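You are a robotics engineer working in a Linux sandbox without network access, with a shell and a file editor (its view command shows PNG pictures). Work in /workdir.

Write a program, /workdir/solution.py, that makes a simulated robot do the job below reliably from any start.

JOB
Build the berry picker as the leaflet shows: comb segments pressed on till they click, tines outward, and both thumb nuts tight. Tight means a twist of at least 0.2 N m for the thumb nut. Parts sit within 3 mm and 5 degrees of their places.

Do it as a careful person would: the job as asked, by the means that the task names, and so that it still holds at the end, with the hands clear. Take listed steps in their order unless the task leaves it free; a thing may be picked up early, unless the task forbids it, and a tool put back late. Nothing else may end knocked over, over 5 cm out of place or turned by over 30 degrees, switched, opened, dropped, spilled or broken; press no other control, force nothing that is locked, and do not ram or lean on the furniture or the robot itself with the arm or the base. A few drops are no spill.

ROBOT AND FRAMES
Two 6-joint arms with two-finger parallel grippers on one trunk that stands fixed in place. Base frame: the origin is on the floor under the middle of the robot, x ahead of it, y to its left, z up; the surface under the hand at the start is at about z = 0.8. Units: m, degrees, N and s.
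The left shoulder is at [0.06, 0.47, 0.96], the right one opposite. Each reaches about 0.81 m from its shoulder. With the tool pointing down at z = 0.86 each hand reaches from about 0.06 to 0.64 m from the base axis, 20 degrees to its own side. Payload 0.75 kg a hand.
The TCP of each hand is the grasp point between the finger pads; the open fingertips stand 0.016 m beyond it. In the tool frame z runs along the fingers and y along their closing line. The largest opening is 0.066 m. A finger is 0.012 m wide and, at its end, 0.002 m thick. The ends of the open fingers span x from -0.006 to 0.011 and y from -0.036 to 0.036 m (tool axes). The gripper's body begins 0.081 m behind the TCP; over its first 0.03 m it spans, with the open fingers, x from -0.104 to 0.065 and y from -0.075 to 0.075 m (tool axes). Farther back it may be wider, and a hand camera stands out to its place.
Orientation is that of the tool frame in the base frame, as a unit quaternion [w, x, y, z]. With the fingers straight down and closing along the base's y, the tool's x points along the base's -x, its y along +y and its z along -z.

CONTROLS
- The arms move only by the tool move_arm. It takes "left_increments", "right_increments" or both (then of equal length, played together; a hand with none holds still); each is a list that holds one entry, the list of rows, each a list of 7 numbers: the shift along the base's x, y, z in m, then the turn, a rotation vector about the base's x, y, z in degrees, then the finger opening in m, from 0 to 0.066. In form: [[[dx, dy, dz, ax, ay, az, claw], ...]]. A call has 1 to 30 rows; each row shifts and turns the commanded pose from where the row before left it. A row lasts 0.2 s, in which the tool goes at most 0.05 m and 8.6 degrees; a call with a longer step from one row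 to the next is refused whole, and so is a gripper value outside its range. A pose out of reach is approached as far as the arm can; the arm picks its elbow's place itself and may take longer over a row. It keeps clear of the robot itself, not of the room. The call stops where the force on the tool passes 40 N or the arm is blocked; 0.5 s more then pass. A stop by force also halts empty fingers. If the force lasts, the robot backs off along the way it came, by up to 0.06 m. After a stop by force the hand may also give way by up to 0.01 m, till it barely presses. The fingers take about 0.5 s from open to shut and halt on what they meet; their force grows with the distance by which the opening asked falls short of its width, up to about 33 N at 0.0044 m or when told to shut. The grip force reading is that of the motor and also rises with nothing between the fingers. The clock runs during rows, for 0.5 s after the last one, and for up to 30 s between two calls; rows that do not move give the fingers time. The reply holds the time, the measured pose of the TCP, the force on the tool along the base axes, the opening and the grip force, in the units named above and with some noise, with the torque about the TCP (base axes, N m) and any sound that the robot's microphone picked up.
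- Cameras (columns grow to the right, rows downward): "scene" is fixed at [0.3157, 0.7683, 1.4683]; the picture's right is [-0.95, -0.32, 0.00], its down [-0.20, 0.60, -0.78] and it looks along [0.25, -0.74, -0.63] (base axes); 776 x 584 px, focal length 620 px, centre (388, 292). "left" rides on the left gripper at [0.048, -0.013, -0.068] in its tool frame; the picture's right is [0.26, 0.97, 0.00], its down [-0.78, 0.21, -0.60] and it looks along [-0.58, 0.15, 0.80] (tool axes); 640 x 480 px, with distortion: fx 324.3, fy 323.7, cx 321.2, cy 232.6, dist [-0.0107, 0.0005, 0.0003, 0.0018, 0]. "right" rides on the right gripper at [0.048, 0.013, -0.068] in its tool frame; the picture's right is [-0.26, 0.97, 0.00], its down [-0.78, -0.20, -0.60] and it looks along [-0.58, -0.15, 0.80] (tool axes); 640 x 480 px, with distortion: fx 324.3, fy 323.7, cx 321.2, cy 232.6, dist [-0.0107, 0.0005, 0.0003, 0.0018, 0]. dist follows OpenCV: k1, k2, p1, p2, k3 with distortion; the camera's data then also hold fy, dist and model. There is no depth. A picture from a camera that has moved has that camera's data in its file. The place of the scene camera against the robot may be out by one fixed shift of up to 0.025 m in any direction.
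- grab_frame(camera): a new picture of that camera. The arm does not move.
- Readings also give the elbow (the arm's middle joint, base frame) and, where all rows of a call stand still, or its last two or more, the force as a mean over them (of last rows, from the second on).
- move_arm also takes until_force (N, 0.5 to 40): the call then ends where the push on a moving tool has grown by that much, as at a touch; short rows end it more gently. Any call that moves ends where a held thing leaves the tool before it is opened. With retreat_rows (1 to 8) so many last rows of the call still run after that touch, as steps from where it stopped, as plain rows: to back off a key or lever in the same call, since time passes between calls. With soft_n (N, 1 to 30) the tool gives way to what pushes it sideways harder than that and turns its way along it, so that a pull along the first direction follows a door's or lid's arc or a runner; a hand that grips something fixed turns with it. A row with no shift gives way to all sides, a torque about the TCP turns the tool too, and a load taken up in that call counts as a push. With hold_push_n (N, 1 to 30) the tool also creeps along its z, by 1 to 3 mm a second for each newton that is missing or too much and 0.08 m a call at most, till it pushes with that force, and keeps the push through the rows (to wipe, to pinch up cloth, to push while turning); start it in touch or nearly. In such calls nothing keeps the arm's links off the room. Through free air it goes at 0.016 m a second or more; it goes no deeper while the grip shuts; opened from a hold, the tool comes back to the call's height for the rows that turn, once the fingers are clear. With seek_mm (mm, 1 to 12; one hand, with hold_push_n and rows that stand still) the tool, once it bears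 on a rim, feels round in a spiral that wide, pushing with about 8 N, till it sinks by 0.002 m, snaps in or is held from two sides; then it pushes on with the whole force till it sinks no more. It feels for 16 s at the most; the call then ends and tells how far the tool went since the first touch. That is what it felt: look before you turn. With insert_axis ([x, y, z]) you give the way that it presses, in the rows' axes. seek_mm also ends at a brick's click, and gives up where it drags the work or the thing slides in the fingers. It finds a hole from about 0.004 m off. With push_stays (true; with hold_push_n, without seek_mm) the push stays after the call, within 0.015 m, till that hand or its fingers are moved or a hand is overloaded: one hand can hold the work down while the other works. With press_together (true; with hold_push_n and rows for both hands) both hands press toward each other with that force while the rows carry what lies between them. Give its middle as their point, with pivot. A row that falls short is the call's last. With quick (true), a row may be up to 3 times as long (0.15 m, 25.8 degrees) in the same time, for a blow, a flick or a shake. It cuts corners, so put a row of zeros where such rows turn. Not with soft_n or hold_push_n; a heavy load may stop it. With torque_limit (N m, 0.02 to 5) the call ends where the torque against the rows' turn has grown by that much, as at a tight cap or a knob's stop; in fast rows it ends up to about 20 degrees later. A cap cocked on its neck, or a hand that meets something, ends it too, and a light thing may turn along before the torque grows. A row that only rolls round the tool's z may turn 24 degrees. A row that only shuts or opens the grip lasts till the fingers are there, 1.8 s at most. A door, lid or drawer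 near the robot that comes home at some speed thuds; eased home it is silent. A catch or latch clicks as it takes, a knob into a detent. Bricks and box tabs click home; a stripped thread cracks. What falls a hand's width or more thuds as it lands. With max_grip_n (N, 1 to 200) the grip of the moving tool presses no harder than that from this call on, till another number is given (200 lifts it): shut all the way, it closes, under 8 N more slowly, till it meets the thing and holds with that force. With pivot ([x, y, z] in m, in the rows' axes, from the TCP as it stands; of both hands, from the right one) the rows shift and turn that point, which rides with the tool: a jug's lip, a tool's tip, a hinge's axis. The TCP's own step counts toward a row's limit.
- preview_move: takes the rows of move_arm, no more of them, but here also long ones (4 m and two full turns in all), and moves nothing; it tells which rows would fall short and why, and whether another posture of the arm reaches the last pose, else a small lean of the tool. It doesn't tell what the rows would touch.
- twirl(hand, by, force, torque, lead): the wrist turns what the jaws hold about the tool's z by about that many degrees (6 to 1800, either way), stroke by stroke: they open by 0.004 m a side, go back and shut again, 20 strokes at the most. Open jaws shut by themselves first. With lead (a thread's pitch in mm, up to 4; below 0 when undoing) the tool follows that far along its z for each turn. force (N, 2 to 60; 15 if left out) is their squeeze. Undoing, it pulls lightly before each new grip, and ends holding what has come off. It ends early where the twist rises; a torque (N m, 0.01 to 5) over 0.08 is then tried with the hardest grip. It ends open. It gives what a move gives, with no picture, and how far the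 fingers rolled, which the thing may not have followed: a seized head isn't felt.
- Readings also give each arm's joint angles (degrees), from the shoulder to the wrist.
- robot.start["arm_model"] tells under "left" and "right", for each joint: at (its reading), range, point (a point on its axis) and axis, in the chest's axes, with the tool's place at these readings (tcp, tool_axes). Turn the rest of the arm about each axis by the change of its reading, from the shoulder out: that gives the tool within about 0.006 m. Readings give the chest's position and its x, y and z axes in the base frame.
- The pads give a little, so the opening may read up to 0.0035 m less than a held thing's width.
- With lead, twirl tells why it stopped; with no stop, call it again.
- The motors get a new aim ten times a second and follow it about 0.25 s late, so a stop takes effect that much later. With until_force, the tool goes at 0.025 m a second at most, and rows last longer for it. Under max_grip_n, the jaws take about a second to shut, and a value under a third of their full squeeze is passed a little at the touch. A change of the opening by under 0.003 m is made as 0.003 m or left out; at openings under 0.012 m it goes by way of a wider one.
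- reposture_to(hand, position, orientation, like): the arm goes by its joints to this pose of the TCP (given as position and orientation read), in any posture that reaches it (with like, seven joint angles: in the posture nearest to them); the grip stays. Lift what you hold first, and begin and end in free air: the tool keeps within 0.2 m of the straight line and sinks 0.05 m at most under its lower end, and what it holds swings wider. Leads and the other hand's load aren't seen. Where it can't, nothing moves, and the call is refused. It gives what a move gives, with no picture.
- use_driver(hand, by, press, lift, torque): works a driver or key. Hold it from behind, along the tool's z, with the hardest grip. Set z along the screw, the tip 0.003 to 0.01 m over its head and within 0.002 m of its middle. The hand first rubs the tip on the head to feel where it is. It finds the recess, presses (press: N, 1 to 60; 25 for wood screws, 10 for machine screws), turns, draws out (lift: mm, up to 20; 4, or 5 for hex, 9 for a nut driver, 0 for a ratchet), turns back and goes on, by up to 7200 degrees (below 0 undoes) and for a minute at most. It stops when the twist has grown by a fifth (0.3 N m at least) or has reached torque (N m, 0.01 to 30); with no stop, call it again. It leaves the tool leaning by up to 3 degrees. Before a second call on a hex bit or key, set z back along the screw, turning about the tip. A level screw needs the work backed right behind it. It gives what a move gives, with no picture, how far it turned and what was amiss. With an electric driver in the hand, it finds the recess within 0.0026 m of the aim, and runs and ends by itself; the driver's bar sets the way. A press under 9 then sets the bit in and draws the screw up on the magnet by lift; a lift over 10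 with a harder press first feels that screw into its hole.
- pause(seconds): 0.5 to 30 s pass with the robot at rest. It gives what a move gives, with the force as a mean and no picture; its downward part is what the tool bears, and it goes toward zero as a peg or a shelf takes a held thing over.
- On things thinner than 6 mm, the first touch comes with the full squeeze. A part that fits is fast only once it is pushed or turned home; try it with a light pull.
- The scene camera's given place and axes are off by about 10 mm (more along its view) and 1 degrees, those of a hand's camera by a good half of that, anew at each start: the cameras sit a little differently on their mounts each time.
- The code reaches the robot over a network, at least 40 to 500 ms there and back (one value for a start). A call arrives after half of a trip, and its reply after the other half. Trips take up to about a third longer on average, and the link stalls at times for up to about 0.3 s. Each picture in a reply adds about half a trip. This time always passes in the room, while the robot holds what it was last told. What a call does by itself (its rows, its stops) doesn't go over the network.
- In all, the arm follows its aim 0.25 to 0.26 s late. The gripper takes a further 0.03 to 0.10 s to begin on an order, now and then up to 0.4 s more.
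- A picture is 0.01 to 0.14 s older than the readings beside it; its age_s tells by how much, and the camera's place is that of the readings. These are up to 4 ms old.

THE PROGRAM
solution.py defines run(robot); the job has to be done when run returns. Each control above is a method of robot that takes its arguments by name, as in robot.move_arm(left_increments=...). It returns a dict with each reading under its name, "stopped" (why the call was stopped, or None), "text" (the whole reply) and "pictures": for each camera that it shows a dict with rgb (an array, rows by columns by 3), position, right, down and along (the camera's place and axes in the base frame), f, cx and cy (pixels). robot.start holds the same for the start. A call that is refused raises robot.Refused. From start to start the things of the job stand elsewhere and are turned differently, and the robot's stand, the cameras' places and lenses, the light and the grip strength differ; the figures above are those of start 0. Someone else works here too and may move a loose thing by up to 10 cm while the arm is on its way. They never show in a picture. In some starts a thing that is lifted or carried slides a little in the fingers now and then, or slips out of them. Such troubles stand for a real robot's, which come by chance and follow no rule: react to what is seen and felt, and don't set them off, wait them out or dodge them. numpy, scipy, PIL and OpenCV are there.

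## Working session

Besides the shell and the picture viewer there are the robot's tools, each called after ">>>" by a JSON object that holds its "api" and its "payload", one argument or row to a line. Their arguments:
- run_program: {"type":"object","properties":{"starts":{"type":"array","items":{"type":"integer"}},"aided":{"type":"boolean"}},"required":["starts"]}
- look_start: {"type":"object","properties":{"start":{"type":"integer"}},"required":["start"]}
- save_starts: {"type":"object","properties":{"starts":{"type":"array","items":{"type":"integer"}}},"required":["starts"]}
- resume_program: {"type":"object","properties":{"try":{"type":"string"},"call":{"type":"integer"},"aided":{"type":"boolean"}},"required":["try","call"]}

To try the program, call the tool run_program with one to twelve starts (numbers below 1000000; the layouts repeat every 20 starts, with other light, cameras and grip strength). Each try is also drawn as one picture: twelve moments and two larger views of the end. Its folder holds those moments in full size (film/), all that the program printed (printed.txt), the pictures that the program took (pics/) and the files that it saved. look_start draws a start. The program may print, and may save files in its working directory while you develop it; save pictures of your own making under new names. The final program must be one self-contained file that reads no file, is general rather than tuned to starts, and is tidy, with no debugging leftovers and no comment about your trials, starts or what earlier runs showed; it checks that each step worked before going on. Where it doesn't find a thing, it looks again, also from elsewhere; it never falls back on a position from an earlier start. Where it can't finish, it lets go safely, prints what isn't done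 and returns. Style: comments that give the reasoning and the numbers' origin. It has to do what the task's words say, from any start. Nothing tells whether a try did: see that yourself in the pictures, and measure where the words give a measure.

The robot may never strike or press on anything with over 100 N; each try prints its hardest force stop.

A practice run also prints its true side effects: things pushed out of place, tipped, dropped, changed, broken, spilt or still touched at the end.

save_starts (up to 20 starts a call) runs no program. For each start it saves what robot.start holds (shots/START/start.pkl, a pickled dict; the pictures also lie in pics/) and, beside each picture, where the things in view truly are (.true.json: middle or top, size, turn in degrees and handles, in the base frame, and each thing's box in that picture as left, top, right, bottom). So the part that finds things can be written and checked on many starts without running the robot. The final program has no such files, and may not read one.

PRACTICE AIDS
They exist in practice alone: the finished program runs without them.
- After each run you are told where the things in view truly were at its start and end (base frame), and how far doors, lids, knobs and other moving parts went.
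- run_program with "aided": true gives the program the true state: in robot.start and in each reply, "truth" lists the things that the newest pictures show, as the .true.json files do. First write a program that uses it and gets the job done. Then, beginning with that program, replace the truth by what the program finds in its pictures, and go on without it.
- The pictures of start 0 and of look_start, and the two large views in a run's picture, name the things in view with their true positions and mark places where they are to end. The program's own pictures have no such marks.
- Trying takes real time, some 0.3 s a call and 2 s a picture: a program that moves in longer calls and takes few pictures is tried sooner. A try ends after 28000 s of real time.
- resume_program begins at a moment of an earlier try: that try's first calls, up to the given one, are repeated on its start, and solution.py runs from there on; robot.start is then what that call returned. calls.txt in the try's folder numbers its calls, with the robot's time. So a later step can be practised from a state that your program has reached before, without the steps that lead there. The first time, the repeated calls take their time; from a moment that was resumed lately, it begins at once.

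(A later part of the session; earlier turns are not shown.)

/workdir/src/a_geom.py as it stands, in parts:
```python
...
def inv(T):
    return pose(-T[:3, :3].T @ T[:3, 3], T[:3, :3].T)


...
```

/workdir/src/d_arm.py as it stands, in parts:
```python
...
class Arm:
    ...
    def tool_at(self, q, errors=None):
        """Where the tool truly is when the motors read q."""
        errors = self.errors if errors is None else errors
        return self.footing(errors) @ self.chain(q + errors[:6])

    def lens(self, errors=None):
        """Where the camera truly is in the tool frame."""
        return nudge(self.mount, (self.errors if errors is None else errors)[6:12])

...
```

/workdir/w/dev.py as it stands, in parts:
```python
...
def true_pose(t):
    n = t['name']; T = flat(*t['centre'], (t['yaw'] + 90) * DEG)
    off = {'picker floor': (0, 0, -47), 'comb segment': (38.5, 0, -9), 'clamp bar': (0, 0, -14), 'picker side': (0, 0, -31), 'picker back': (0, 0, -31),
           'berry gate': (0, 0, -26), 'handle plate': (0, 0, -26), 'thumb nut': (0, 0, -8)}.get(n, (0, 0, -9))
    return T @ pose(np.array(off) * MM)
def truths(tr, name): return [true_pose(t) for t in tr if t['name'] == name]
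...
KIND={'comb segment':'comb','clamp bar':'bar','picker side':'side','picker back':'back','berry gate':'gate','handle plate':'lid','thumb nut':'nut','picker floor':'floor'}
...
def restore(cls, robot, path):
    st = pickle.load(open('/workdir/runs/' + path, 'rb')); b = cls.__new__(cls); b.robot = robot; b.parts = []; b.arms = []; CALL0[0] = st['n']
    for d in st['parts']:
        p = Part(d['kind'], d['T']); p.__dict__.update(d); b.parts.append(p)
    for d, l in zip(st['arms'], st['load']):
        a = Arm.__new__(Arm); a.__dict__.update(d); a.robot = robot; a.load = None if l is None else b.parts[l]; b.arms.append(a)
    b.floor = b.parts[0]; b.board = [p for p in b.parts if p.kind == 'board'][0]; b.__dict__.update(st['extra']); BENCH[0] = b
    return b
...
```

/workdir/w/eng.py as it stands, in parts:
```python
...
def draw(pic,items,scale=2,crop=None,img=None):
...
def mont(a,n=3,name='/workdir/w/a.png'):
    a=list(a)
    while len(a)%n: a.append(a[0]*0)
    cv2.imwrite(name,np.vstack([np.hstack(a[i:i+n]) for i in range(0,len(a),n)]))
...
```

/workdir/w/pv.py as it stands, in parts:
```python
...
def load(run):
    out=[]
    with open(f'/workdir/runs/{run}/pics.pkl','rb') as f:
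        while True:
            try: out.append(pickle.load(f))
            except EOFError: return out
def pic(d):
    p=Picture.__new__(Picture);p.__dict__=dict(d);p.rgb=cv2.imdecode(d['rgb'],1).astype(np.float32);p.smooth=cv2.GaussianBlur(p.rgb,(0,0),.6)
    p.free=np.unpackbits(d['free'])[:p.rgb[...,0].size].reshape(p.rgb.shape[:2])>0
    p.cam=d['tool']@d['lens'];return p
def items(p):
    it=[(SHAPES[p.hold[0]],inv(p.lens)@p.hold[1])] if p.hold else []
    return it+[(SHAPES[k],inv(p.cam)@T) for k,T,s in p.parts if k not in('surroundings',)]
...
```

>>> {"api": "run_program", "payload": {
  "starts": [20,21,23,24,25,27,28,29,31,32,34,35],
  "aided": true
}}

```text
start 20: the program ran to its end; ended at 90 s after 41 calls; force stops 0; side effects: none; picture: runs/027_start20/film.png
truly, at the start (base frame, m): clamp bar middle [0.485, -0.265, 0.829], turned -90.0 degrees; picker side middle [0.555, 0.285, 0.852], turned -90.0 degrees; picker side middle [0.555, 0.225, 0.852], turned -90.0 degrees; picker back middle [0.605, -0.245, 0.852], turned -90.0 degrees; berry gate middle [0.555, -0.245, 0.847], turned -90.0 degrees; handle plate middle [0.376, -0.284, 0.84], turned -143.0 degrees; comb segment middle [0.497, 0.362, 0.824], turned 112.0 degrees; comb segment middle [0.368, 0.363, 0.824], turned 119.0 degrees; comb segment middle [0.375, -0.052, 0.824], turned -13.0 degrees; comb segment middle [0.403, 0.235, 0.824], turned 78.0 degrees; comb segment middle [0.464, 0.13, 0.824], turned -113.0 degrees; comb segment middle [0.347, 0.122, 0.824], turned 79.0 degrees; thumb nut middle [0.295, -0.163, 0.823], turned -102.0 degrees; thumb nut middle [0.521, -0.095, 0.823], turned -1.0 degrees; picker floor middle [0.475, 0.005, 0.862],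 turned -90.0 degrees; picker work board middle [0.495, 0.005, 0.807], turned -90.0 degrees
truly, at the end (base frame, m): clamp bar middle [0.485, -0.265, 0.829], turned -90.0 degrees; picker side middle [0.555, 0.285, 0.852], turned -90.0 degrees; picker side middle [0.555, 0.225, 0.852], turned -90.0 degrees; picker back middle [0.605, -0.245, 0.852], turned -90.0 degrees; berry gate middle [0.555, -0.245, 0.847], turned -90.0 degrees; handle plate middle [0.376, -0.284, 0.84], turned -143.0 degrees; comb segment middle [0.497, 0.362, 0.824], turned 112.0 degrees; comb segment middle [0.368, 0.363, 0.824], turned 119.0 degrees; comb segment middle [0.375, -0.052, 0.824], turned -13.0 degrees; comb segment middle [0.403, 0.235, 0.824], turned 78.0 degrees; comb segment middle [0.464, 0.13, 0.824], turned -113.0 degrees; comb segment middle [0.347, 0.122, 0.824], turned 79.0 degrees; thumb nut middle [0.295, -0.163, 0.823], turned -102.0 degrees; thumb nut middle [0.521, -0.095, 0.823], turned -1.0 degrees; back wall block middle [0.58, -0.245, 0.824], turned -90.0 degrees; potting scoop middle [0.685, -0.47, 0.821], turned -28.0 degrees
   fit learn floor 0.83 n41 [-0.4 -0.7 -1.1 -0.1 -0.1  0. ]
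[-0.49 -0.59  0.04  1.6   2.55 -1.51 -3.85 -3.34 -4.61 -0.14 -0.05 -0.08 15.86 10.35  1.02 -0.04  0.35 -0.88]
CHECKPOINT 41  07:46:22 cpu 15 t 50.1 89.6

start 21: the program ran to its end; ended at 94 s after 41 calls; force stops 0; side effects: none; picture: runs/027_start21/film.png
truly, at the start (base frame, m): clamp bar middle [0.485, -0.365, 0.829], turned -90.0 degrees; picker side middle [0.555, 0.185, 0.852], turned -90.0 degrees; picker side middle [0.555, 0.125, 0.852], turned -90.0 degrees; picker back middle [0.605, -0.345, 0.852], turned -90.0 degrees; berry gate middle [0.555, -0.345, 0.847], turned -90.0 degrees; handle plate middle [0.385, -0.375, 0.84], turned -90.0 degrees; comb segment middle [0.395, 0.257, 0.824], turned -90.0 degrees; comb segment middle [0.395, 0.209, 0.824], turned -90.0 degrees; comb segment middle [0.344, -0.07, 0.824], turned -108.0 degrees; comb segment middle [0.488, 0.05, 0.824], turned 174.0 degrees; comb segment middle [0.397, 0.117, 0.824], turned 6.0 degrees; comb segment middle [0.395, 0.017, 0.824], turned -90.0 degrees; thumb nut middle [0.325, -0.188, 0.823], turned -140.0 degrees; thumb nut middle [0.356, -0.134, 0.823], turned 16.0 degrees; picker floor middle [0.475, -0.095, 0.862], turned -90.0 degrees; picker work board middle [0.495, -0.095, 0.807], turned -90.0 degrees
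truly, at the end (base frame, m): clamp bar middle [0.485, -0.365, 0.829], turned -90.0 degrees; picker side middle [0.555, 0.185, 0.852], turned -90.0 degrees; picker side middle [0.555, 0.125, 0.852], turned -90.0 degrees; picker back middle [0.605, -0.345, 0.852], turned -90.0 degrees; berry gate middle [0.555, -0.345, 0.847], turned -90.0 degrees; handle plate middle [0.385, -0.375, 0.84], turned -90.0 degrees; comb segment middle [0.395, 0.257, 0.824], turned -90.0 degrees; comb segment middle [0.395, 0.209, 0.824], turned -90.0 degrees; comb segment middle [0.344, -0.07, 0.824], turned -108.0 degrees; comb segment middle [0.488, 0.05, 0.824], turned 174.0 degrees; comb segment middle [0.397, 0.117, 0.824], turned 6.0 degrees; comb segment middle [0.395, 0.017, 0.824], turned -90.0 degrees; thumb nut middle [0.325, -0.188, 0.823], turned -140.0 degrees; thumb nut middle [0.356, -0.134, 0.823], turned 16.0 degrees; back wall block middle [0.58, -0.345, 0.824], turned -90.0 degrees; potting scoop middle [0.685, -0.57, 0.821], turned -28.0 degrees
   fit learn floor 0.70 n72 [ 0.3 -0.3 -0.4 -0.1 -0.1  0. ]
[ -1.1   -0.08  -0.27   4.23  -1.94  -1.53  -0.04  -3.48  18.91   0.72   0.54   0.04   5.1  -25.95  -2.78   0.06   0.35  -0.38]
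CHECKPOINT 41  07:46:06 cpu 15 t 52.5 93.8

start 23: the program ran to its end; ended at 96 s after 41 calls; force stops 0; side effects: none; picture: runs/027_start23/film.png
truly, at the start (base frame, m): clamp bar middle [0.435, -0.315, 0.829], turned -90.0 degrees; picker side middle [0.505, 0.235, 0.852], turned -90.0 degrees; picker side middle [0.505, 0.175, 0.852], turned -90.0 degrees; picker back middle [0.555, -0.295, 0.852], turned -90.0 degrees; berry gate middle [0.505, -0.295, 0.847], turned -90.0 degrees; handle plate middle [0.319, -0.319, 0.84], turned -54.0 degrees; comb segment middle [0.285, 0.296, 0.824], turned -101.0 degrees; comb segment middle [0.331, -0.007, 0.824], turned 9.0 degrees; comb segment middle [0.345, 0.211, 0.824], turned -90.0 degrees; comb segment middle [0.4, 0.305, 0.824], turned -73.0 degrees; comb segment middle [0.472, 0.082, 0.824], turned 77.0 degrees; comb segment middle [0.286, -0.175, 0.824], turned 82.0 degrees; thumb nut middle [0.452, -0.166, 0.823], turned -62.0 degrees; thumb nut middle [0.278, 0.022, 0.823], turned 128.0 degrees; picker floor middle [0.425, -0.045, 0.862], turned -90.0 degrees; picker work board middle [0.445, -0.045, 0.807], turned -90.0 degrees
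truly, at the end (base frame, m): clamp bar middle [0.435, -0.315, 0.829], turned -90.0 degrees; picker side middle [0.505, 0.235, 0.852], turned -90.0 degrees; picker side middle [0.505, 0.175, 0.852], turned -90.0 degrees; picker back middle [0.555, -0.295, 0.852], turned -90.0 degrees; berry gate middle [0.505, -0.295, 0.847], turned -90.0 degrees; handle plate middle [0.319, -0.319, 0.84], turned -54.0 degrees; comb segment middle [0.285, 0.296, 0.824], turned -101.0 degrees; comb segment middle [0.331, -0.007, 0.824], turned 9.0 degrees; comb segment middle [0.345, 0.211, 0.824], turned -90.0 degrees; comb segment middle [0.4, 0.305, 0.824], turned -73.0 degrees; comb segment middle [0.472, 0.082, 0.824], turned 77.0 degrees; comb segment middle [0.286, -0.175, 0.824], turned 82.0 degrees; thumb nut middle [0.452, -0.166, 0.823], turned -62.0 degrees; thumb nut middle [0.278, 0.022, 0.823], turned 128.0 degrees; back wall block middle [0.53, -0.295, 0.824], turned -90.0 degrees; potting scoop middle [0.635, -0.52, 0.821], turned -28.0 degrees
   fit learn floor 0.00 n0 [0. 0. 0. 0. 0. 0.]
[-0.73 -0.27 -0.39  2.48  2.88 -2.01  2.49  1.82  1.49 -0.37  0.73 -0.14 20.3   7.42  3.08 -0.37  0.27 -1.03]
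CHECKPOINT 41  07:45:50 cpu 16 t 54.0 95.4

start 24: the program ran to its end; ended at 90 s after 41 calls; force stops 0; side effects: none; picture: runs/027_start24/film.png
truly, at the start (base frame, m): clamp bar middle [0.426, -0.256, 0.829], turned 79.0 degrees; picker side middle [0.505, 0.235, 0.852], turned -90.0 degrees; picker side middle [0.505, 0.175, 0.852], turned -90.0 degrees; picker back middle [0.555, -0.295, 0.852], turned -90.0 degrees; berry gate middle [0.505, -0.295, 0.847], turned -90.0 degrees; handle plate middle [0.335, -0.325, 0.84], turned -90.0 degrees; comb segment middle [0.386, 0.304, 0.824], turned -79.0 degrees; comb segment middle [0.344, 0.259, 0.824], turned -90.0 degrees; comb segment middle [0.495, 0.066, 0.824], turned 98.0 degrees; comb segment middle [0.254, 0.27, 0.824], turned -173.0 degrees; comb segment middle [0.344, 0.115, 0.824], turned -90.0 degrees; comb segment middle [0.38, 0.069, 0.824], turned 78.0 degrees; thumb nut middle [0.317, 0.022, 0.823], turned -180.0 degrees; thumb nut middle [0.247, -0.21, 0.823], turned 138.0 degrees; picker floor middle [0.425, -0.045, 0.862], turned -90.0 degrees; picker work board middle [0.445, -0.045, 0.807], turned -90.0 degrees
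truly, at the end (base frame, m): clamp bar middle [0.426, -0.256, 0.829], turned 79.0 degrees; picker side middle [0.505, 0.235, 0.852], turned -90.0 degrees; picker side middle [0.505, 0.175, 0.852], turned -90.0 degrees; picker back middle [0.555, -0.295, 0.852], turned -90.0 degrees; berry gate middle [0.505, -0.295, 0.847], turned -90.0 degrees; handle plate middle [0.335, -0.325, 0.84], turned -90.0 degrees; comb segment middle [0.386, 0.304, 0.824], turned -79.0 degrees; comb segment middle [0.344, 0.259, 0.824], turned -90.0 degrees; comb segment middle [0.495, 0.066, 0.824], turned 98.0 degrees; comb segment middle [0.254, 0.27, 0.824], turned -173.0 degrees; comb segment middle [0.344, 0.115, 0.824], turned -90.0 degrees; comb segment middle [0.38, 0.069, 0.824], turned 78.0 degrees; thumb nut middle [0.317, 0.022, 0.823], turned -180.0 degrees; thumb nut middle [0.247, -0.21, 0.823], turned 138.0 degrees; back wall block middle [0.53, -0.295, 0.824], turned -90.0 degrees; potting scoop middle [0.635, -0.52, 0.821], turned -28.0 degrees
   fit learn floor 0.00 n0 [0. 0. 0. 0. 0. 0.]
[-0.27 -0.53  0.34  2.77  0.22  1.25 -5.27 -3.52 -7.65 -0.27 -0.26 -0.78 15.63 -5.5   0.91 -0.24 -0.14  1.64]
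CHECKPOINT 41  07:45:48 cpu 16 t 50.9 90.0

start 25: the program ran to its end; ended at 87 s after 41 calls; force stops 0; side effects: none; picture: runs/027_start25/film.png
truly, at the start (base frame, m): clamp bar middle [0.526, -0.411, 0.829], turned 117.0 degrees; picker side middle [0.605, 0.185, 0.852], turned -90.0 degrees; picker side middle [0.605, 0.125, 0.852], turned -90.0 degrees; picker back middle [0.655, -0.345, 0.852], turned -90.0 degrees; berry gate middle [0.605, -0.345, 0.847], turned -90.0 degrees; handle plate middle [0.395, -0.295, 0.84], turned 94.0 degrees; comb segment middle [0.462, 0.308, 0.809], turned -87.0 degrees; comb segment middle [0.414, 0.109, 0.824], turned -90.0 degrees; comb segment middle [0.361, 0.253, 0.824], turned -29.0 degrees; comb segment middle [0.37, -0.086, 0.824], turned -25.0 degrees; comb segment middle [0.506, 0.209, 0.824], turned -165.0 degrees; comb segment middle [0.445, 0.017, 0.824], turned -90.0 degrees; thumb nut middle [0.51, -0.252, 0.823], turned 137.0 degrees; thumb nut middle [0.524, 0.049, 0.823], turned 77.0 degrees; picker floor middle [0.525, -0.095, 0.862], turned -90.0 degrees; picker work board middle [0.545, -0.095, 0.807], turned -90.0 degrees
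truly, at the end (base frame, m): clamp bar middle [0.526, -0.411, 0.829], turned 117.0 degrees; picker side middle [0.605, 0.185, 0.852], turned -90.0 degrees; picker side middle [0.605, 0.125, 0.852], turned -90.0 degrees; picker back middle [0.655, -0.345, 0.852], turned -90.0 degrees; berry gate middle [0.605, -0.345, 0.847], turned -90.0 degrees; handle plate middle [0.395, -0.295, 0.84], turned 94.0 degrees; comb segment middle [0.462, 0.308, 0.809], turned -87.0 degrees; comb segment middle [0.414, 0.109, 0.824], turned -90.0 degrees; comb segment middle [0.361, 0.253, 0.824], turned -29.0 degrees; comb segment middle [0.37, -0.086, 0.824], turned -25.0 degrees; comb segment middle [0.506, 0.209, 0.824], turned -165.0 degrees; comb segment middle [0.445, 0.017, 0.824], turned -90.0 degrees; thumb nut middle [0.51, -0.252, 0.823], turned 137.0 degrees; thumb nut middle [0.524, 0.049, 0.823], turned 77.0 degrees; back wall block middle [0.63, -0.345, 0.824], turned -90.0 degrees; potting scoop middle [0.735, -0.57, 0.821], turned -28.0 degrees
   fit learn floor 0.69 n129 [ 0.3 -0.3 -0.4 -0.1 -0.   0. ]
[  1.08  -0.05  -0.18  -3.74   0.24   2.46  -2.58   0.19   7.37  -0.36   0.48   0.37 -11.56  11.86  -5.07  -0.31   0.19   1.21]
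CHECKPOINT 41  07:46:18 cpu 14 t 50.0 86.6

start 27: the program ran to its end; ended at 84 s after 40 calls; force stops 0; side effects: none; picture: runs/027_start27/film.png
truly, at the start (base frame, m): clamp bar middle [0.444, -0.353, 0.822], turned -104.0 degrees; picker side middle [0.505, 0.285, 0.852], turned -90.0 degrees; picker side middle [0.505, 0.225, 0.852], turned -90.0 degrees; picker back middle [0.555, -0.245, 0.852], turned -90.0 degrees; berry gate middle [0.505, -0.245, 0.847], turned -90.0 degrees; handle plate middle [0.336, -0.295, 0.84], turned 88.0 degrees; comb segment middle [0.38, 0.375, 0.824], turned -113.0 degrees; comb segment middle [0.302, 0.319, 0.824], turned 87.0 degrees; comb segment middle [0.393, 0.252, 0.824], turned 21.0 degrees; comb segment middle [0.477, 0.137, 0.824], turned 48.0 degrees; comb segment middle [0.289, 0.205, 0.824], turned -78.0 degrees; comb segment middle [0.31, 0.114, 0.824], turned -146.0 degrees; thumb nut middle [0.337, -0.187, 0.823], turned 14.0 degrees; thumb nut middle [0.258, 0.012, 0.823], turned -90.0 degrees; picker floor middle [0.425, 0.005, 0.862], turned -90.0 degrees; picker work board middle [0.445, 0.005, 0.807], turned -90.0 degrees
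truly, at the end (base frame, m): clamp bar middle [0.444, -0.353, 0.822], turned -104.0 degrees; picker side middle [0.505, 0.285, 0.852], turned -90.0 degrees; picker side middle [0.505, 0.225, 0.852], turned -90.0 degrees; picker back middle [0.555, -0.245, 0.852], turned -90.0 degrees; berry gate middle [0.505, -0.245, 0.847], turned -90.0 degrees; handle plate middle [0.336, -0.295, 0.84], turned 88.0 degrees; comb segment middle [0.38, 0.375, 0.824], turned -113.0 degrees; comb segment middle [0.302, 0.319, 0.824], turned 87.0 degrees; comb segment middle [0.393, 0.252, 0.824], turned 21.0 degrees; comb segment middle [0.477, 0.137, 0.824], turned 48.0 degrees; comb segment middle [0.289, 0.205, 0.824], turned -78.0 degrees; comb segment middle [0.31, 0.114, 0.824], turned -146.0 degrees; thumb nut middle [0.337, -0.187, 0.823], turned 14.0 degrees; thumb nut middle [0.258, 0.012, 0.823], turned -90.0 degrees; back wall block middle [0.53, -0.245, 0.824], turned -90.0 degrees; potting scoop middle [0.635, -0.47, 0.821], turned -28.0 degrees
   fit learn floor 0.77 n59 [ 0.  -0.4 -0.7 -0.1 -0.1  0. ]
[ -0.59  -0.65   0.18   0.05  -1.78  -3.05   1.13   3.05  14.93   0.24  -0.52   0.63  -8.98 -10.35 -10.2    0.     0.17  -2.53]
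CHECKPOINT 40  07:46:25 cpu 16 t 47.6 83.7

start 28: the program ran to its end; ended at 91 s after 41 calls; force stops 0; side effects: none; picture: runs/027_start28/film.png
truly, at the start (base frame, m): clamp bar middle [0.425, -0.362, 0.829], turned 78.0 degrees; picker side middle [0.505, 0.235, 0.852], turned -90.0 degrees; picker side middle [0.505, 0.175, 0.852], turned -90.0 degrees; picker back middle [0.555, -0.295, 0.852], turned -90.0 degrees; berry gate middle [0.505, -0.295, 0.847], turned -90.0 degrees; handle plate middle [0.321, -0.363, 0.84], turned -85.0 degrees; comb segment middle [0.345, 0.307, 0.824], turned -90.0 degrees; comb segment middle [0.345, 0.259, 0.824], turned -90.0 degrees; comb segment middle [0.292, 0.044, 0.824], turned 84.0 degrees; comb segment middle [0.302, 0.155, 0.824], turned 130.0 degrees; comb segment middle [0.459, 0.112, 0.824], turned 89.0 degrees; comb segment middle [0.44, 0.07, 0.824], turned -88.0 degrees; thumb nut middle [0.346, -0.217, 0.823], turned -59.0 degrees; thumb nut middle [0.259, -0.199, 0.823], turned 73.0 degrees; picker floor middle [0.425, -0.045, 0.862], turned -90.0 degrees; picker work board middle [0.445, -0.045, 0.807], turned -90.0 degrees
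truly, at the end (base frame, m): clamp bar middle [0.425, -0.362, 0.829], turned 78.0 degrees; picker side middle [0.505, 0.235, 0.852], turned -90.0 degrees; picker side middle [0.505, 0.175, 0.852], turned -90.0 degrees; picker back middle [0.555, -0.295, 0.852], turned -90.0 degrees; berry gate middle [0.505, -0.295, 0.847], turned -90.0 degrees; handle plate middle [0.321, -0.363, 0.84], turned -85.0 degrees; comb segment middle [0.345, 0.307, 0.824], turned -90.0 degrees; comb segment middle [0.345, 0.259, 0.824], turned -90.0 degrees; comb segment middle [0.292, 0.044, 0.824], turned 84.0 degrees; comb segment middle [0.302, 0.155, 0.824], turned 130.0 degrees; comb segment middle [0.459, 0.112, 0.824], turned 89.0 degrees; comb segment middle [0.44, 0.07, 0.824], turned -88.0 degrees; thumb nut middle [0.346, -0.217, 0.823], turned -59.0 degrees; thumb nut middle [0.259, -0.199, 0.823], turned 73.0 degrees; back wall block middle [0.53, -0.295, 0.824], turned -90.0 degrees; potting scoop middle [0.635, -0.52, 0.821], turned -28.0 degrees
   fit learn floor 0.00 n0 [0. 0. 0. 0. 0. 0.]
[  1.24  -0.5   -0.28  -2.52  -2.95   6.19  -4.83   0.01  -0.51  -0.02  -0.03   0.57 -20.29 -16.55 -15.81  -0.4    0.38   4.26]
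CHECKPOINT 41  07:46:38 cpu 16 t 51.1 91.0

start 29: the program ran to its end; ended at 91 s after 40 calls; force stops 0; side effects: none; picture: runs/027_start29/film.png
truly, at the start (base frame, m): clamp bar middle [0.443, -0.29, 0.829], turned 81.0 degrees; picker side middle [0.505, 0.235, 0.852], turned -90.0 degrees; picker side middle [0.505, 0.175, 0.852], turned -90.0 degrees; picker back middle [0.555, -0.295, 0.852], turned -90.0 degrees; berry gate middle [0.505, -0.295, 0.847], turned -90.0 degrees; handle plate middle [0.335, -0.325, 0.84], turned -90.0 degrees; comb segment middle [0.267, 0.287, 0.824], turned 178.0 degrees; comb segment middle [0.421, 0.321, 0.824], turned -121.0 degrees; comb segment middle [0.362, 0.205, 0.824], turned -76.0 degrees; comb segment middle [0.252, -0.027, 0.824], turned 169.0 degrees; comb segment middle [0.252, 0.138, 0.824], turned 165.0 degrees; comb segment middle [0.345, 0.067, 0.824], turned -90.0 degrees; thumb nut middle [0.26, -0.224, 0.823], turned -99.0 degrees; thumb nut middle [0.282, -0.152, 0.823], turned 84.0 degrees; picker floor middle [0.425, -0.045, 0.862], turned -90.0 degrees; back wall block middle [0.53, -0.295, 0.824], turned -90.0 degrees
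truly, at the end (base frame, m): clamp bar middle [0.443, -0.29, 0.829], turned 81.0 degrees; picker side middle [0.505, 0.235, 0.852], turned -90.0 degrees; picker side middle [0.505, 0.175, 0.852], turned -90.0 degrees; picker back middle [0.555, -0.295, 0.852], turned -90.0 degrees; berry gate middle [0.505, -0.295, 0.847], turned -90.0 degrees; handle plate middle [0.335, -0.325, 0.84], turned -90.0 degrees; comb segment middle [0.267, 0.287, 0.824], turned 178.0 degrees; comb segment middle [0.421, 0.321, 0.824], turned -121.0 degrees; comb segment middle [0.362, 0.205, 0.824], turned -76.0 degrees; comb segment middle [0.252, 0.138, 0.824], turned 165.0 degrees; comb segment middle [0.345, 0.067, 0.824], turned -90.0 degrees; thumb nut middle [0.26, -0.224, 0.823], turned -99.0 degrees; back wall block middle [0.53, -0.295, 0.824], turned -90.0 degrees; potting scoop middle [0.635, -0.52, 0.821], turned -28.0 degrees; grow bag rim middle [0.429, 0.536, 0.993]; plant label middle [0.57, -0.665, 0.801], turned -75.0 degrees
   fit learn floor 0.00 n0 [0. 0. 0. 0. 0. 0.]
[  0.9    0.32  -0.09  -7.21   0.62  -2.19  -3.78   2.95 -10.12  -0.33   0.68  -0.37 -32.41  24.09  -4.82  -1.02  -0.46  -3.55]
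CHECKPOINT 40  07:45:48 cpu 16 t 51.1 91.0

start 31: the program ran to its end; ended at 88 s after 41 calls; force stops 0; side effects: none; picture: runs/027_start31/film.png
truly, at the start (base frame, m): clamp bar middle [0.435, -0.315, 0.829], turned -90.0 degrees; picker side middle [0.505, 0.235, 0.852], turned -90.0 degrees; picker side middle [0.505, 0.175, 0.852], turned -90.0 degrees; picker back middle [0.555, -0.295, 0.852], turned -90.0 degrees; berry gate middle [0.505, -0.295, 0.847], turned -90.0 degrees; handle plate middle [0.33, -0.341, 0.84], turned -117.0 degrees; comb segment middle [0.283, 0.298, 0.824], turned 12.0 degrees; comb segment middle [0.497, 0.313, 0.824], turned 102.0 degrees; comb segment middle [0.365, 0.266, 0.824], turned 107.0 degrees; comb segment middle [0.345, 0.163, 0.824], turned -90.0 degrees; comb segment middle [0.282, -0.067, 0.824], turned 79.0 degrees; comb segment middle [0.345, 0.067, 0.824], turned -90.0 degrees; thumb nut middle [0.326, 0.012, 0.823], turned 11.0 degrees; thumb nut middle [0.379, 0.11, 0.823], turned 166.0 degrees; picker floor middle [0.425, -0.045, 0.862], turned -90.0 degrees; picker work board middle [0.445, -0.045, 0.807], turned -90.0 degrees
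truly, at the end (base frame, m): clamp bar middle [0.435, -0.315, 0.829], turned -90.0 degrees; picker side middle [0.505, 0.235, 0.852], turned -90.0 degrees; picker side middle [0.505, 0.175, 0.852], turned -90.0 degrees; picker back middle [0.555, -0.295, 0.852], turned -90.0 degrees; berry gate middle [0.505, -0.295, 0.847], turned -90.0 degrees; handle plate middle [0.33, -0.341, 0.84], turned -117.0 degrees; comb segment middle [0.283, 0.298, 0.824], turned 12.0 degrees; comb segment middle [0.497, 0.313, 0.824], turned 102.0 degrees; comb segment middle [0.365, 0.266, 0.824], turned 107.0 degrees; comb segment middle [0.345, 0.163, 0.824], turned -90.0 degrees; comb segment middle [0.282, -0.067, 0.824], turned 79.0 degrees; comb segment middle [0.345, 0.067, 0.824], turned -90.0 degrees; thumb nut middle [0.326, 0.012, 0.823], turned 11.0 degrees; thumb nut middle [0.379, 0.11, 0.823], turned 166.0 degrees; back wall block middle [0.53, -0.295, 0.824], turned -90.0 degrees; potting scoop middle [0.635, -0.52, 0.821], turned -28.0 degrees
   fit learn floor 0.00 n0 [0. 0. 0. 0. 0. 0.]
[-0.81 -0.08 -0.24  0.92 -0.59 -4.22 -0.08 -2.11  1.32  0.05 -0.13 -0.39 -3.19 -5.75 -3.67 -0.35  0.13 -3.02]
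CHECKPOINT 41  07:45:46 cpu 17 t 50.4 88.1

start 32: the program ran to its end; ended at 92 s after 40 calls; force stops 0; side effects: none; picture: runs/027_start32/film.png
truly, at the start (base frame, m): clamp bar middle [0.477, -0.217, 0.829], turned -77.0 degrees; picker side middle [0.555, 0.235, 0.852], turned -90.0 degrees; picker side middle [0.555, 0.175, 0.852], turned -90.0 degrees; picker back middle [0.605, -0.295, 0.852], turned -90.0 degrees; berry gate middle [0.555, -0.295, 0.847], turned -90.0 degrees; handle plate middle [0.419, -0.421, 0.84], turned -50.0 degrees; comb segment middle [0.395, 0.259, 0.824], turned -90.0 degrees; comb segment middle [0.395, 0.211, 0.824], turned -90.0 degrees; comb segment middle [0.343, 0.154, 0.824], turned -60.0 degrees; comb segment middle [0.454, 0.124, 0.824], turned -99.0 degrees; comb segment middle [0.395, 0.067, 0.824], turned -90.0 degrees; thumb nut middle [0.329, -0.139, 0.823], turned -128.0 degrees; thumb nut middle [0.361, -0.013, 0.823], turned 78.0 degrees; picker floor middle [0.475, -0.045, 0.862], turned -90.0 degrees; picker work board middle [0.495, -0.045, 0.807], turned -90.0 degrees; side wall block middle [0.565, 0.205, 0.824], turned 0.0 degrees
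truly, at the end (base frame, m): clamp bar middle [0.477, -0.217, 0.829], turned -77.0 degrees; picker side middle [0.555, 0.235, 0.852], turned -90.0 degrees; picker side middle [0.555, 0.175, 0.852], turned -90.0 degrees; picker back middle [0.605, -0.295, 0.852], turned -90.0 degrees; berry gate middle [0.555, -0.295, 0.847], turned -90.0 degrees; handle plate middle [0.419, -0.421, 0.84], turned -50.0 degrees; comb segment middle [0.542, 0.323, 0.824], turned 115.0 degrees; comb segment middle [0.395, 0.259, 0.824], turned -90.0 degrees; comb segment middle [0.395, 0.211, 0.824], turned -90.0 degrees; comb segment middle [0.343, 0.154, 0.824], turned -60.0 degrees; comb segment middle [0.454, 0.124, 0.824], turned -99.0 degrees; comb segment middle [0.395, 0.067, 0.824], turned -90.0 degrees; thumb nut middle [0.329, -0.139, 0.823], turned -128.0 degrees; thumb nut middle [0.361, -0.013, 0.823], turned 78.0 degrees; back wall block middle [0.58, -0.295, 0.824], turned -90.0 degrees; potting scoop middle [0.685, -0.52, 0.821], turned -28.0 degrees
   fit learn floor 0.00 n0 [0. 0. 0. 0. 0. 0.]
[  1.34  -0.33  -0.19  -4.85  -0.7    2.51   0.87  -4.   -16.8    0.59  -0.33   0.31 -23.2    8.2  -12.38  -0.35   0.48   1.13]
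CHECKPOINT 40  07:46:05 cpu 16 t 50.8 91.5

start 34: the program ran to its end; ended at 92 s after 41 calls; force stops 0; side effects: none; picture: runs/027_start34/film.png
truly, at the start (base frame, m): clamp bar middle [0.472, -0.346, 0.829], turned -85.0 degrees; picker side middle [0.555, 0.135, 0.852], turned -90.0 degrees; picker side middle [0.555, 0.075, 0.852], turned -90.0 degrees; picker back middle [0.605, -0.395, 0.852], turned -90.0 degrees; berry gate middle [0.555, -0.395, 0.847], turned -90.0 degrees; handle plate middle [0.432, -0.523, 0.84], turned 173.0 degrees; comb segment middle [0.454, 0.22, 0.824], turned 125.0 degrees; comb segment middle [0.315, 0.119, 0.824], turned 1.0 degrees; comb segment middle [0.394, 0.111, 0.824], turned -90.0 degrees; comb segment middle [0.445, -0.052, 0.824], turned 91.0 degrees; comb segment middle [0.394, 0.015, 0.824], turned -90.0 degrees; comb segment middle [0.348, -0.171, 0.824], turned -8.0 degrees; thumb nut middle [0.3, -0.254, 0.823], turned -22.0 degrees; thumb nut middle [0.32, -0.385, 0.823], turned -74.0 degrees; back wall block middle [0.58, -0.395, 0.824], turned -90.0 degrees; picker floor middle [0.475, -0.145, 0.862], turned -90.0 degrees
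truly, at the end (base frame, m): clamp bar middle [0.472, -0.346, 0.829], turned -85.0 degrees; picker side middle [0.555, 0.135, 0.852], turned -90.0 degrees; picker side middle [0.555, 0.075, 0.852], turned -90.0 degrees; picker back middle [0.605, -0.395, 0.852], turned -90.0 degrees; berry gate middle [0.555, -0.395, 0.847], turned -90.0 degrees; handle plate middle [0.432, -0.523, 0.84], turned 173.0 degrees; comb segment middle [0.454, 0.22, 0.824], turned 125.0 degrees; comb segment middle [0.315, 0.119, 0.824], turned 1.0 degrees; comb segment middle [0.394, 0.111, 0.824], turned -90.0 degrees; comb segment middle [0.445, -0.052, 0.824], turned 91.0 degrees; comb segment middle [0.394, 0.015, 0.824], turned -90.0 degrees; comb segment middle [0.348, -0.171, 0.824], turned -8.0 degrees; thumb nut middle [0.3, -0.254, 0.823], turned -22.0 degrees; thumb nut middle [0.32, -0.385, 0.823], turned -74.0 degrees; back wall block middle [0.58, -0.395, 0.824], turned -90.0 degrees; potting scoop middle [0.685, -0.62, 0.821], turned -28.0 degrees
   fit learn floor 0.00 n0 [0. 0. 0. 0. 0. 0.]
[ 0.39 -0.7   0.56  2.66  0.53  4.87  0.85 -1.71  5.76  0.15  0.17 -0.02 18.85 -6.73  2.44 -0.34  0.34  4.35]
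CHECKPOINT 41  07:46:03 cpu 15 t 52.6 91.4

start 35: the program ran to its end; ended at 102 s after 40 calls; force stops 0; side effects: none; picture: runs/027_start35/film.png
truly, at the start (base frame, m): clamp bar middle [0.515, -0.061, 0.829], turned 10.0 degrees; picker side middle [0.555, 0.335, 0.852], turned -90.0 degrees; picker side middle [0.555, 0.275, 0.852], turned -90.0 degrees; picker back middle [0.605, -0.195, 0.852], turned -90.0 degrees; berry gate middle [0.555, -0.195, 0.847], turned -90.0 degrees; handle plate middle [0.385, -0.225, 0.84], turned -90.0 degrees; comb segment middle [0.412, 0.358, 0.824], turned 81.0 degrees; comb segment middle [0.298, 0.081, 0.824], turned -4.0 degrees; comb segment middle [0.549, 0.398, 0.824], turned 84.0 degrees; comb segment middle [0.394, 0.263, 0.824], turned -90.0 degrees; comb segment middle [0.326, 0.194, 0.824], turned -52.0 degrees; comb segment middle [0.522, 0.194, 0.824], turned 135.0 degrees; thumb nut middle [0.392, -0.119, 0.823], turned 35.0 degrees; thumb nut middle [0.378, -0.043, 0.823], turned 155.0 degrees; picker floor middle [0.475, 0.055, 0.862], turned -90.0 degrees; picker work board middle [0.495, 0.055, 0.807], turned -90.0 degrees
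truly, at the end (base frame, m): clamp bar middle [0.515, -0.061, 0.829], turned 10.0 degrees; picker side middle [0.555, 0.335, 0.852], turned -90.0 degrees; picker side middle [0.555, 0.275, 0.852], turned -90.0 degrees; picker back middle [0.605, -0.195, 0.852], turned -90.0 degrees; berry gate middle [0.555, -0.195, 0.847], turned -90.0 degrees; handle plate middle [0.385, -0.225, 0.84], turned -90.0 degrees; comb segment middle [0.412, 0.358, 0.824], turned 81.0 degrees; comb segment middle [0.298, 0.081, 0.824], turned -4.0 degrees; comb segment middle [0.549, 0.398, 0.824], turned 84.0 degrees; comb segment middle [0.394, 0.263, 0.824], turned -90.0 degrees; comb segment middle [0.326, 0.194, 0.824], turned -52.0 degrees; comb segment middle [0.522, 0.194, 0.824], turned 135.0 degrees; thumb nut middle [0.392, -0.119, 0.823], turned 35.0 degrees; thumb nut middle [0.378, -0.043, 0.823], turned 155.0 degrees; back wall block middle [0.58, -0.195, 0.824], turned -90.0 degrees; potting scoop middle [0.685, -0.42, 0.821], turned -28.0 degrees
   fit learn floor 0.91 n10 [-0.2 -0.3 -0.5 -0.  -0.   0. ]
[ -0.03  -0.35  -0.37  -1.69  -0.01  -3.02   4.87  -0.64  -5.86   0.07   0.51   0.1  -12.22   3.74  -8.62  -0.41  -0.24  -2.53]
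CHECKPOINT 40  07:46:09 cpu 15 t 56.0 101.3
```

```bash
cd /workdir; for d in runs/027*; do echo $d; head -1 $d/log.txt; grep "search\|CHECK\|Error\|Trouble" $d/log.txt | cut -c1-130; grep "learn floor" $d/log.txt | awk '{printf "%s ", $4}'; echo; done
```

```text
runs/027_start20
07:43:44
   floor search [0.29 0.39 0.27 0.65 0.27 0.32 0.31 0.65 0.19 0.2  0.21 0.24 0.19 0.65 0.19 0.21] 548
   floor search [0.32 0.58 0.3  0.35 0.3  0.27 0.31 0.58 0.2  0.18 0.18 0.21 0.17 0.22 0.19 0.19] 555
CHECKPOINT 41  07:46:22 cpu 15 t 50.1 89.6
0.62 0.67 0.67 0.62 0.62 0.36 0.00 0.45 0.65 0.67 0.63 0.65 0.60 0.45 0.00 0.83 
runs/027_start21
07:43:16
   floor search [0.59 0.32 0.31 0.33 0.32 0.59 0.35 0.31 0.59 0.34 0.31 0.32 0.25 0.31 0.33 0.59] 439
   floor search [0.37 0.4  0.37 0.65 0.37 0.28 0.38 0.66 0.42 0.38 0.64 0.37 0.23 0.38 0.25 0.66] 500
CHECKPOINT 41  07:46:06 cpu 15 t 52.5 93.8
0.62 0.63 0.66 0.63 0.50 0.46 0.00 0.00 0.68 0.69 0.68 0.71 0.64 0.44 0.00 0.70 
runs/027_start23
07:42:51
   floor search [0.57 0.24 0.29 0.23 0.24 0.22 0.21 0.6  0.22 0.19 0.18 0.21 0.58 0.25 0.21 0.21] 480
   floor search [0.26 0.3  0.33 0.61 0.28 0.61 0.26 0.3  0.19 0.19 0.17 0.21 0.25 0.19 0.23 0.26] 551
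CHECKPOINT 41  07:45:50 cpu 16 t 54.0 95.4
0.62 0.68 0.65 0.58 0.65 0.38 0.00 0.46 0.66 0.69 0.62 0.67 0.60 0.53 0.00 0.00 
runs/027_start24
07:42:51
   floor search [0.29 0.28 0.27 0.51 0.29 0.27 0.28 0.51 0.22 0.19 0.21 0.51 0.17 0.19 0.18 0.18] 515
   floor search [0.35 0.27 0.29 0.54 0.34 0.27 0.31 0.53 0.17 0.18 0.18 0.2  0.54 0.34 0.24 0.35] 555
CHECKPOINT 41  07:45:48 cpu 16 t 50.9 90.0
0.52 0.51 0.58 0.48 0.48 0.32 0.00 0.42 0.56 0.56 0.70 0.66 0.58 0.55 0.00 0.00 
runs/027_start25
07:43:45
   floor search [0.29 0.25 0.28 0.56 0.29 0.31 0.28 0.56 0.56 0.29 0.22 0.28 0.23 0.23 0.2  0.23] 523
   floor search [0.42 0.33 0.72 0.32 0.42 0.24 0.72 0.24 0.32 0.71 0.33 0.33 0.2  0.23 0.25 0.23] 502
CHECKPOINT 41  07:46:18 cpu 14 t 50.0 86.6
0.70 0.63 0.72 0.68 0.62 0.43 0.00 0.35 0.70 0.62 0.74 0.73 0.63 0.34 0.00 0.69 
runs/027_start27
07:43:49
   floor search [0.33 0.33 0.35 0.7  0.29 0.32 0.3  0.7  0.25 0.34 0.7  0.31 0.21 0.2  0.2  0.27] 555
   floor search [0.4  0.32 0.63 0.35 0.22 0.28 0.64 0.29 0.64 0.32 0.33 0.23 0.2  0.23 0.19 0.2 ] 549
CHECKPOINT 40  07:46:25 cpu 16 t 47.6 83.7
0.70 0.68 0.73 0.65 0.63 0.53 0.00 0.00 0.71 0.68 0.70 0.72 0.64 0.51 0.00 0.77 
runs/027_start28
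07:43:48
   floor search [0.59 0.29 0.33 0.27 0.6  0.29 0.33 0.3  0.6  0.25 0.33 0.25 0.34 0.27 0.59 0.29] 530
   floor search [0.28 0.37 0.25 0.62 0.28 0.34 0.32 0.62 0.21 0.27 0.17 0.21 0.23 0.27 0.32 0.26] 471
CHECKPOINT 41  07:46:38 cpu 16 t 51.1 91.0
0.59 0.63 0.66 0.64 0.64 0.41 0.00 0.64 0.65 0.68 0.68 0.66 0.60 0.59 0.00 0.00 
runs/027_start29
07:42:51
   floor search [0.29 0.31 0.3  0.66 0.28 0.34 0.26 0.65 0.22 0.17 0.19 0.28 0.21 0.27 0.31 0.2 ] 511
   floor search [0.36 0.28 0.6  0.3  0.22 0.21 0.25 0.26 0.3  0.36 0.26 0.6  0.24 0.25 0.22 0.24] 522
CHECKPOINT 40  07:45:48 cpu 16 t 51.1 91.0
0.63 0.61 0.71 0.62 0.61 0.44 0.00 0.00 0.63 0.65 0.69 0.64 0.58 0.57 0.00 0.00 
runs/027_start31
07:42:51
   floor search [0.23 0.23 0.23 0.51 0.26 0.27 0.26 0.51 0.18 0.16 0.21 0.23 0.18 0.2  0.23 0.2 ] 477
   floor search [0.34 0.3  0.59 0.23 0.31 0.25 0.57 0.23 0.28 0.3  0.6  0.23 0.16 0.19 0.17 0.18] 556
CHECKPOINT 41  07:45:46 cpu 17 t 50.4 88.1
0.62 0.60 0.70 0.62 0.54 0.41 0.00 0.81 0.56 0.57 0.69 0.64 0.54 0.51 0.00 0.00 
runs/027_start32
07:43:16
   floor search [0.53 0.28 0.31 0.23 0.21 0.23 0.23 0.52 0.53 0.17 0.27 0.29 0.21 0.24 0.15 0.53] 521
   floor search [0.62 0.33 0.36 0.34 0.38 0.24 0.63 0.27 0.65 0.28 0.29 0.34 0.21 0.23 0.23 0.18] 502
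CHECKPOINT 40  07:46:05 cpu 16 t 50.8 91.5
0.64 0.64 0.64 0.58 0.45 0.44 0.00 0.00 0.68 0.59 0.71 0.71 0.58 0.56 0.00 0.00 
runs/027_start34
07:43:15
   floor search [0.37 0.36 0.32 0.7  0.37 0.36 0.32 0.7  0.19 0.19 0.17 0.19 0.19 0.19 0.18 0.16] 378
   floor search [0.62 0.29 0.34 0.26 0.62 0.3  0.39 0.26 0.28 0.38 0.27 0.62 0.19 0.25 0.19 0.21] 502
CHECKPOINT 41  07:46:03 cpu 15 t 52.6 91.4
0.64 0.58 0.65 0.68 0.62 0.43 0.00 0.00 0.67 0.67 0.67 0.68 0.62 0.57 0.00 0.00 
runs/027_start35
07:43:14
   floor search [0.3  0.35 0.26 0.63 0.35 0.35 0.36 0.35 0.31 0.35 0.27 0.63 0.26 0.23 0.26 0.23] 494
   floor search [0.41 0.33 0.6  0.32 0.3  0.25 0.6  0.26 0.28 0.33 0.6  0.32 0.19 0.18 0.22 0.16] 555
CHECKPOINT 40  07:46:09 cpu 15 t 56.0 101.3
0.60 0.63 0.66 0.60 0.62 0.52 0.00 0.00 0.61 0.70 0.64 0.66 0.64 0.47 0.00 0.91 
```

```bash
cd /workdir
cd w && cat > sv.py <<'E'
from eng import *
import eng
from pv import load,pic
class R: pass
def setup(s,run='027'):
    f=sorted(glob.glob(f'/workdir/runs/{run}_start{s}/ck_*.pkl'))[0]
    b=restore(Builder,R(),f.split('runs/')[1]);D=load(f'{run}_start{s}');P=[pic(d) for d in D]
    for p in P:
        p.arm=[a for a in b.arms if a.name==p.arm][0];p.camera=p.cam=p.arm.tool_at(p.q)@p.arm.lens()
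    T={}
    for tr in [b.truth0]+[d['truth'] for d in D]:
        for t in tr: T[(t['name'],tuple(np.round(t['centre'],2)))]=t
    F=truths(T.values(),'picker floor')[0]
    tr=[(KIND[t['name']],inv(F)@true_pose(t)) for t in T.values() if t['name'] in KIND and t['name']!='picker floor']
    tr=[x for i,x in enumerate(tr) if not any(y[0]==x[0] and np.linalg.norm(x[1][:3,3]-y[1][:3,3])<.008 for y in tr[:i])]
    top=[p for p in P if p.camera[2,3]>.285]
    return b,P,top,tr,{t['name']:inv(F)@true_pose(t) for t in T.values() if t['name'] not in KIND}
E
python - <<'E'
from sv import *
b,P,top,tr,oth=setup(24)
print(len(top),{k:v[:3,3].round(3) for k,v in oth.items()})
mont([cv2.resize(draw(p,[],1),None,fx=.62,fy=.62,interpolation=cv2.INTER_AREA) for p in top],4)
E
```

```text
Traceback (most recent call last):
  File "<stdin>", line 2, in <module>
  File "/workdir/w/sv.py", line 17, in setup
    return b,P,top,tr,{t['name']:inv(F)@true_pose(t) for t in T.values() if t['name'] not in KIND}
                                        ~~~~~~~~~^^^
  File "/workdir/w/dev.py", line 21, in true_pose
    n = t['name']; T = flat(*t['centre'], (t['yaw'] + 90) * DEG)
                                           ~^^^^^^^
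KeyError: 'yaw'
```

View /workdir/w/a.png

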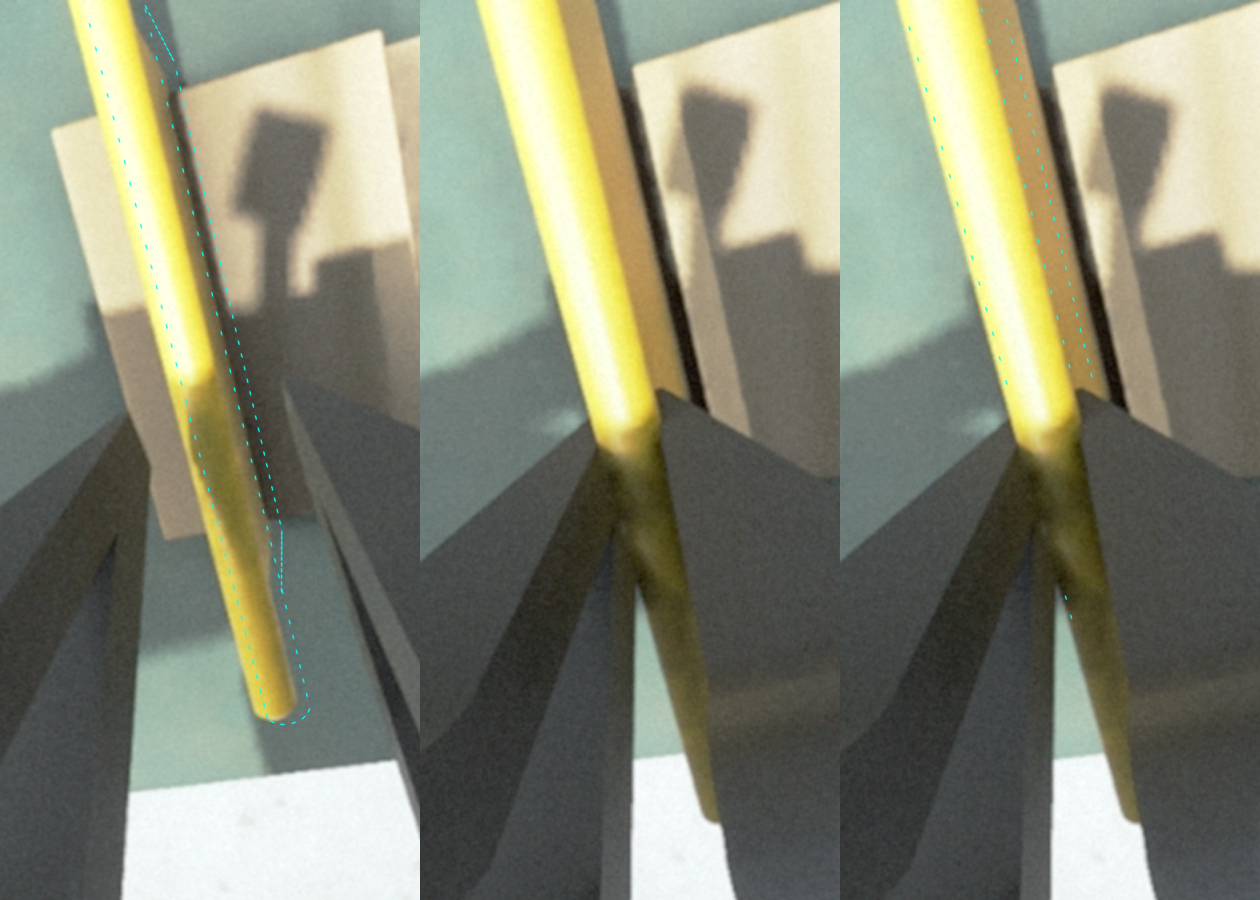

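```bash
cd /workdir/w && sed -i "s/(t\['yaw'\] + 90) \* DEG)/(t.get('yaw', 0) + 90) * DEG)/" dev.py && python - <<'E'
from sv import *
b,P,top,tr,oth=setup(24)
print(len(top),{k:v[:3,3].round(3) for k,v in oth.items()})
mont([cv2.resize(draw(p,[],1),None,fx=.6,fy=.6,interpolation=cv2.INTER_AREA) for p in top],4)
E
```

```text
8 {'grow bag rim': array([0.  , 0.58, 0.17]), 'open grow bag': array([0.  , 0.58, 0.05]), 'picker work board': array([ 0.02,  0.  , -0.02]), 'side wall block': array([0.09, 0.25, 0.  ]), 'back wall block': array([ 0.1 , -0.25,  0.  ]), 'potting scoop': array([ 0.21, -0.47, -0.  ])}
```

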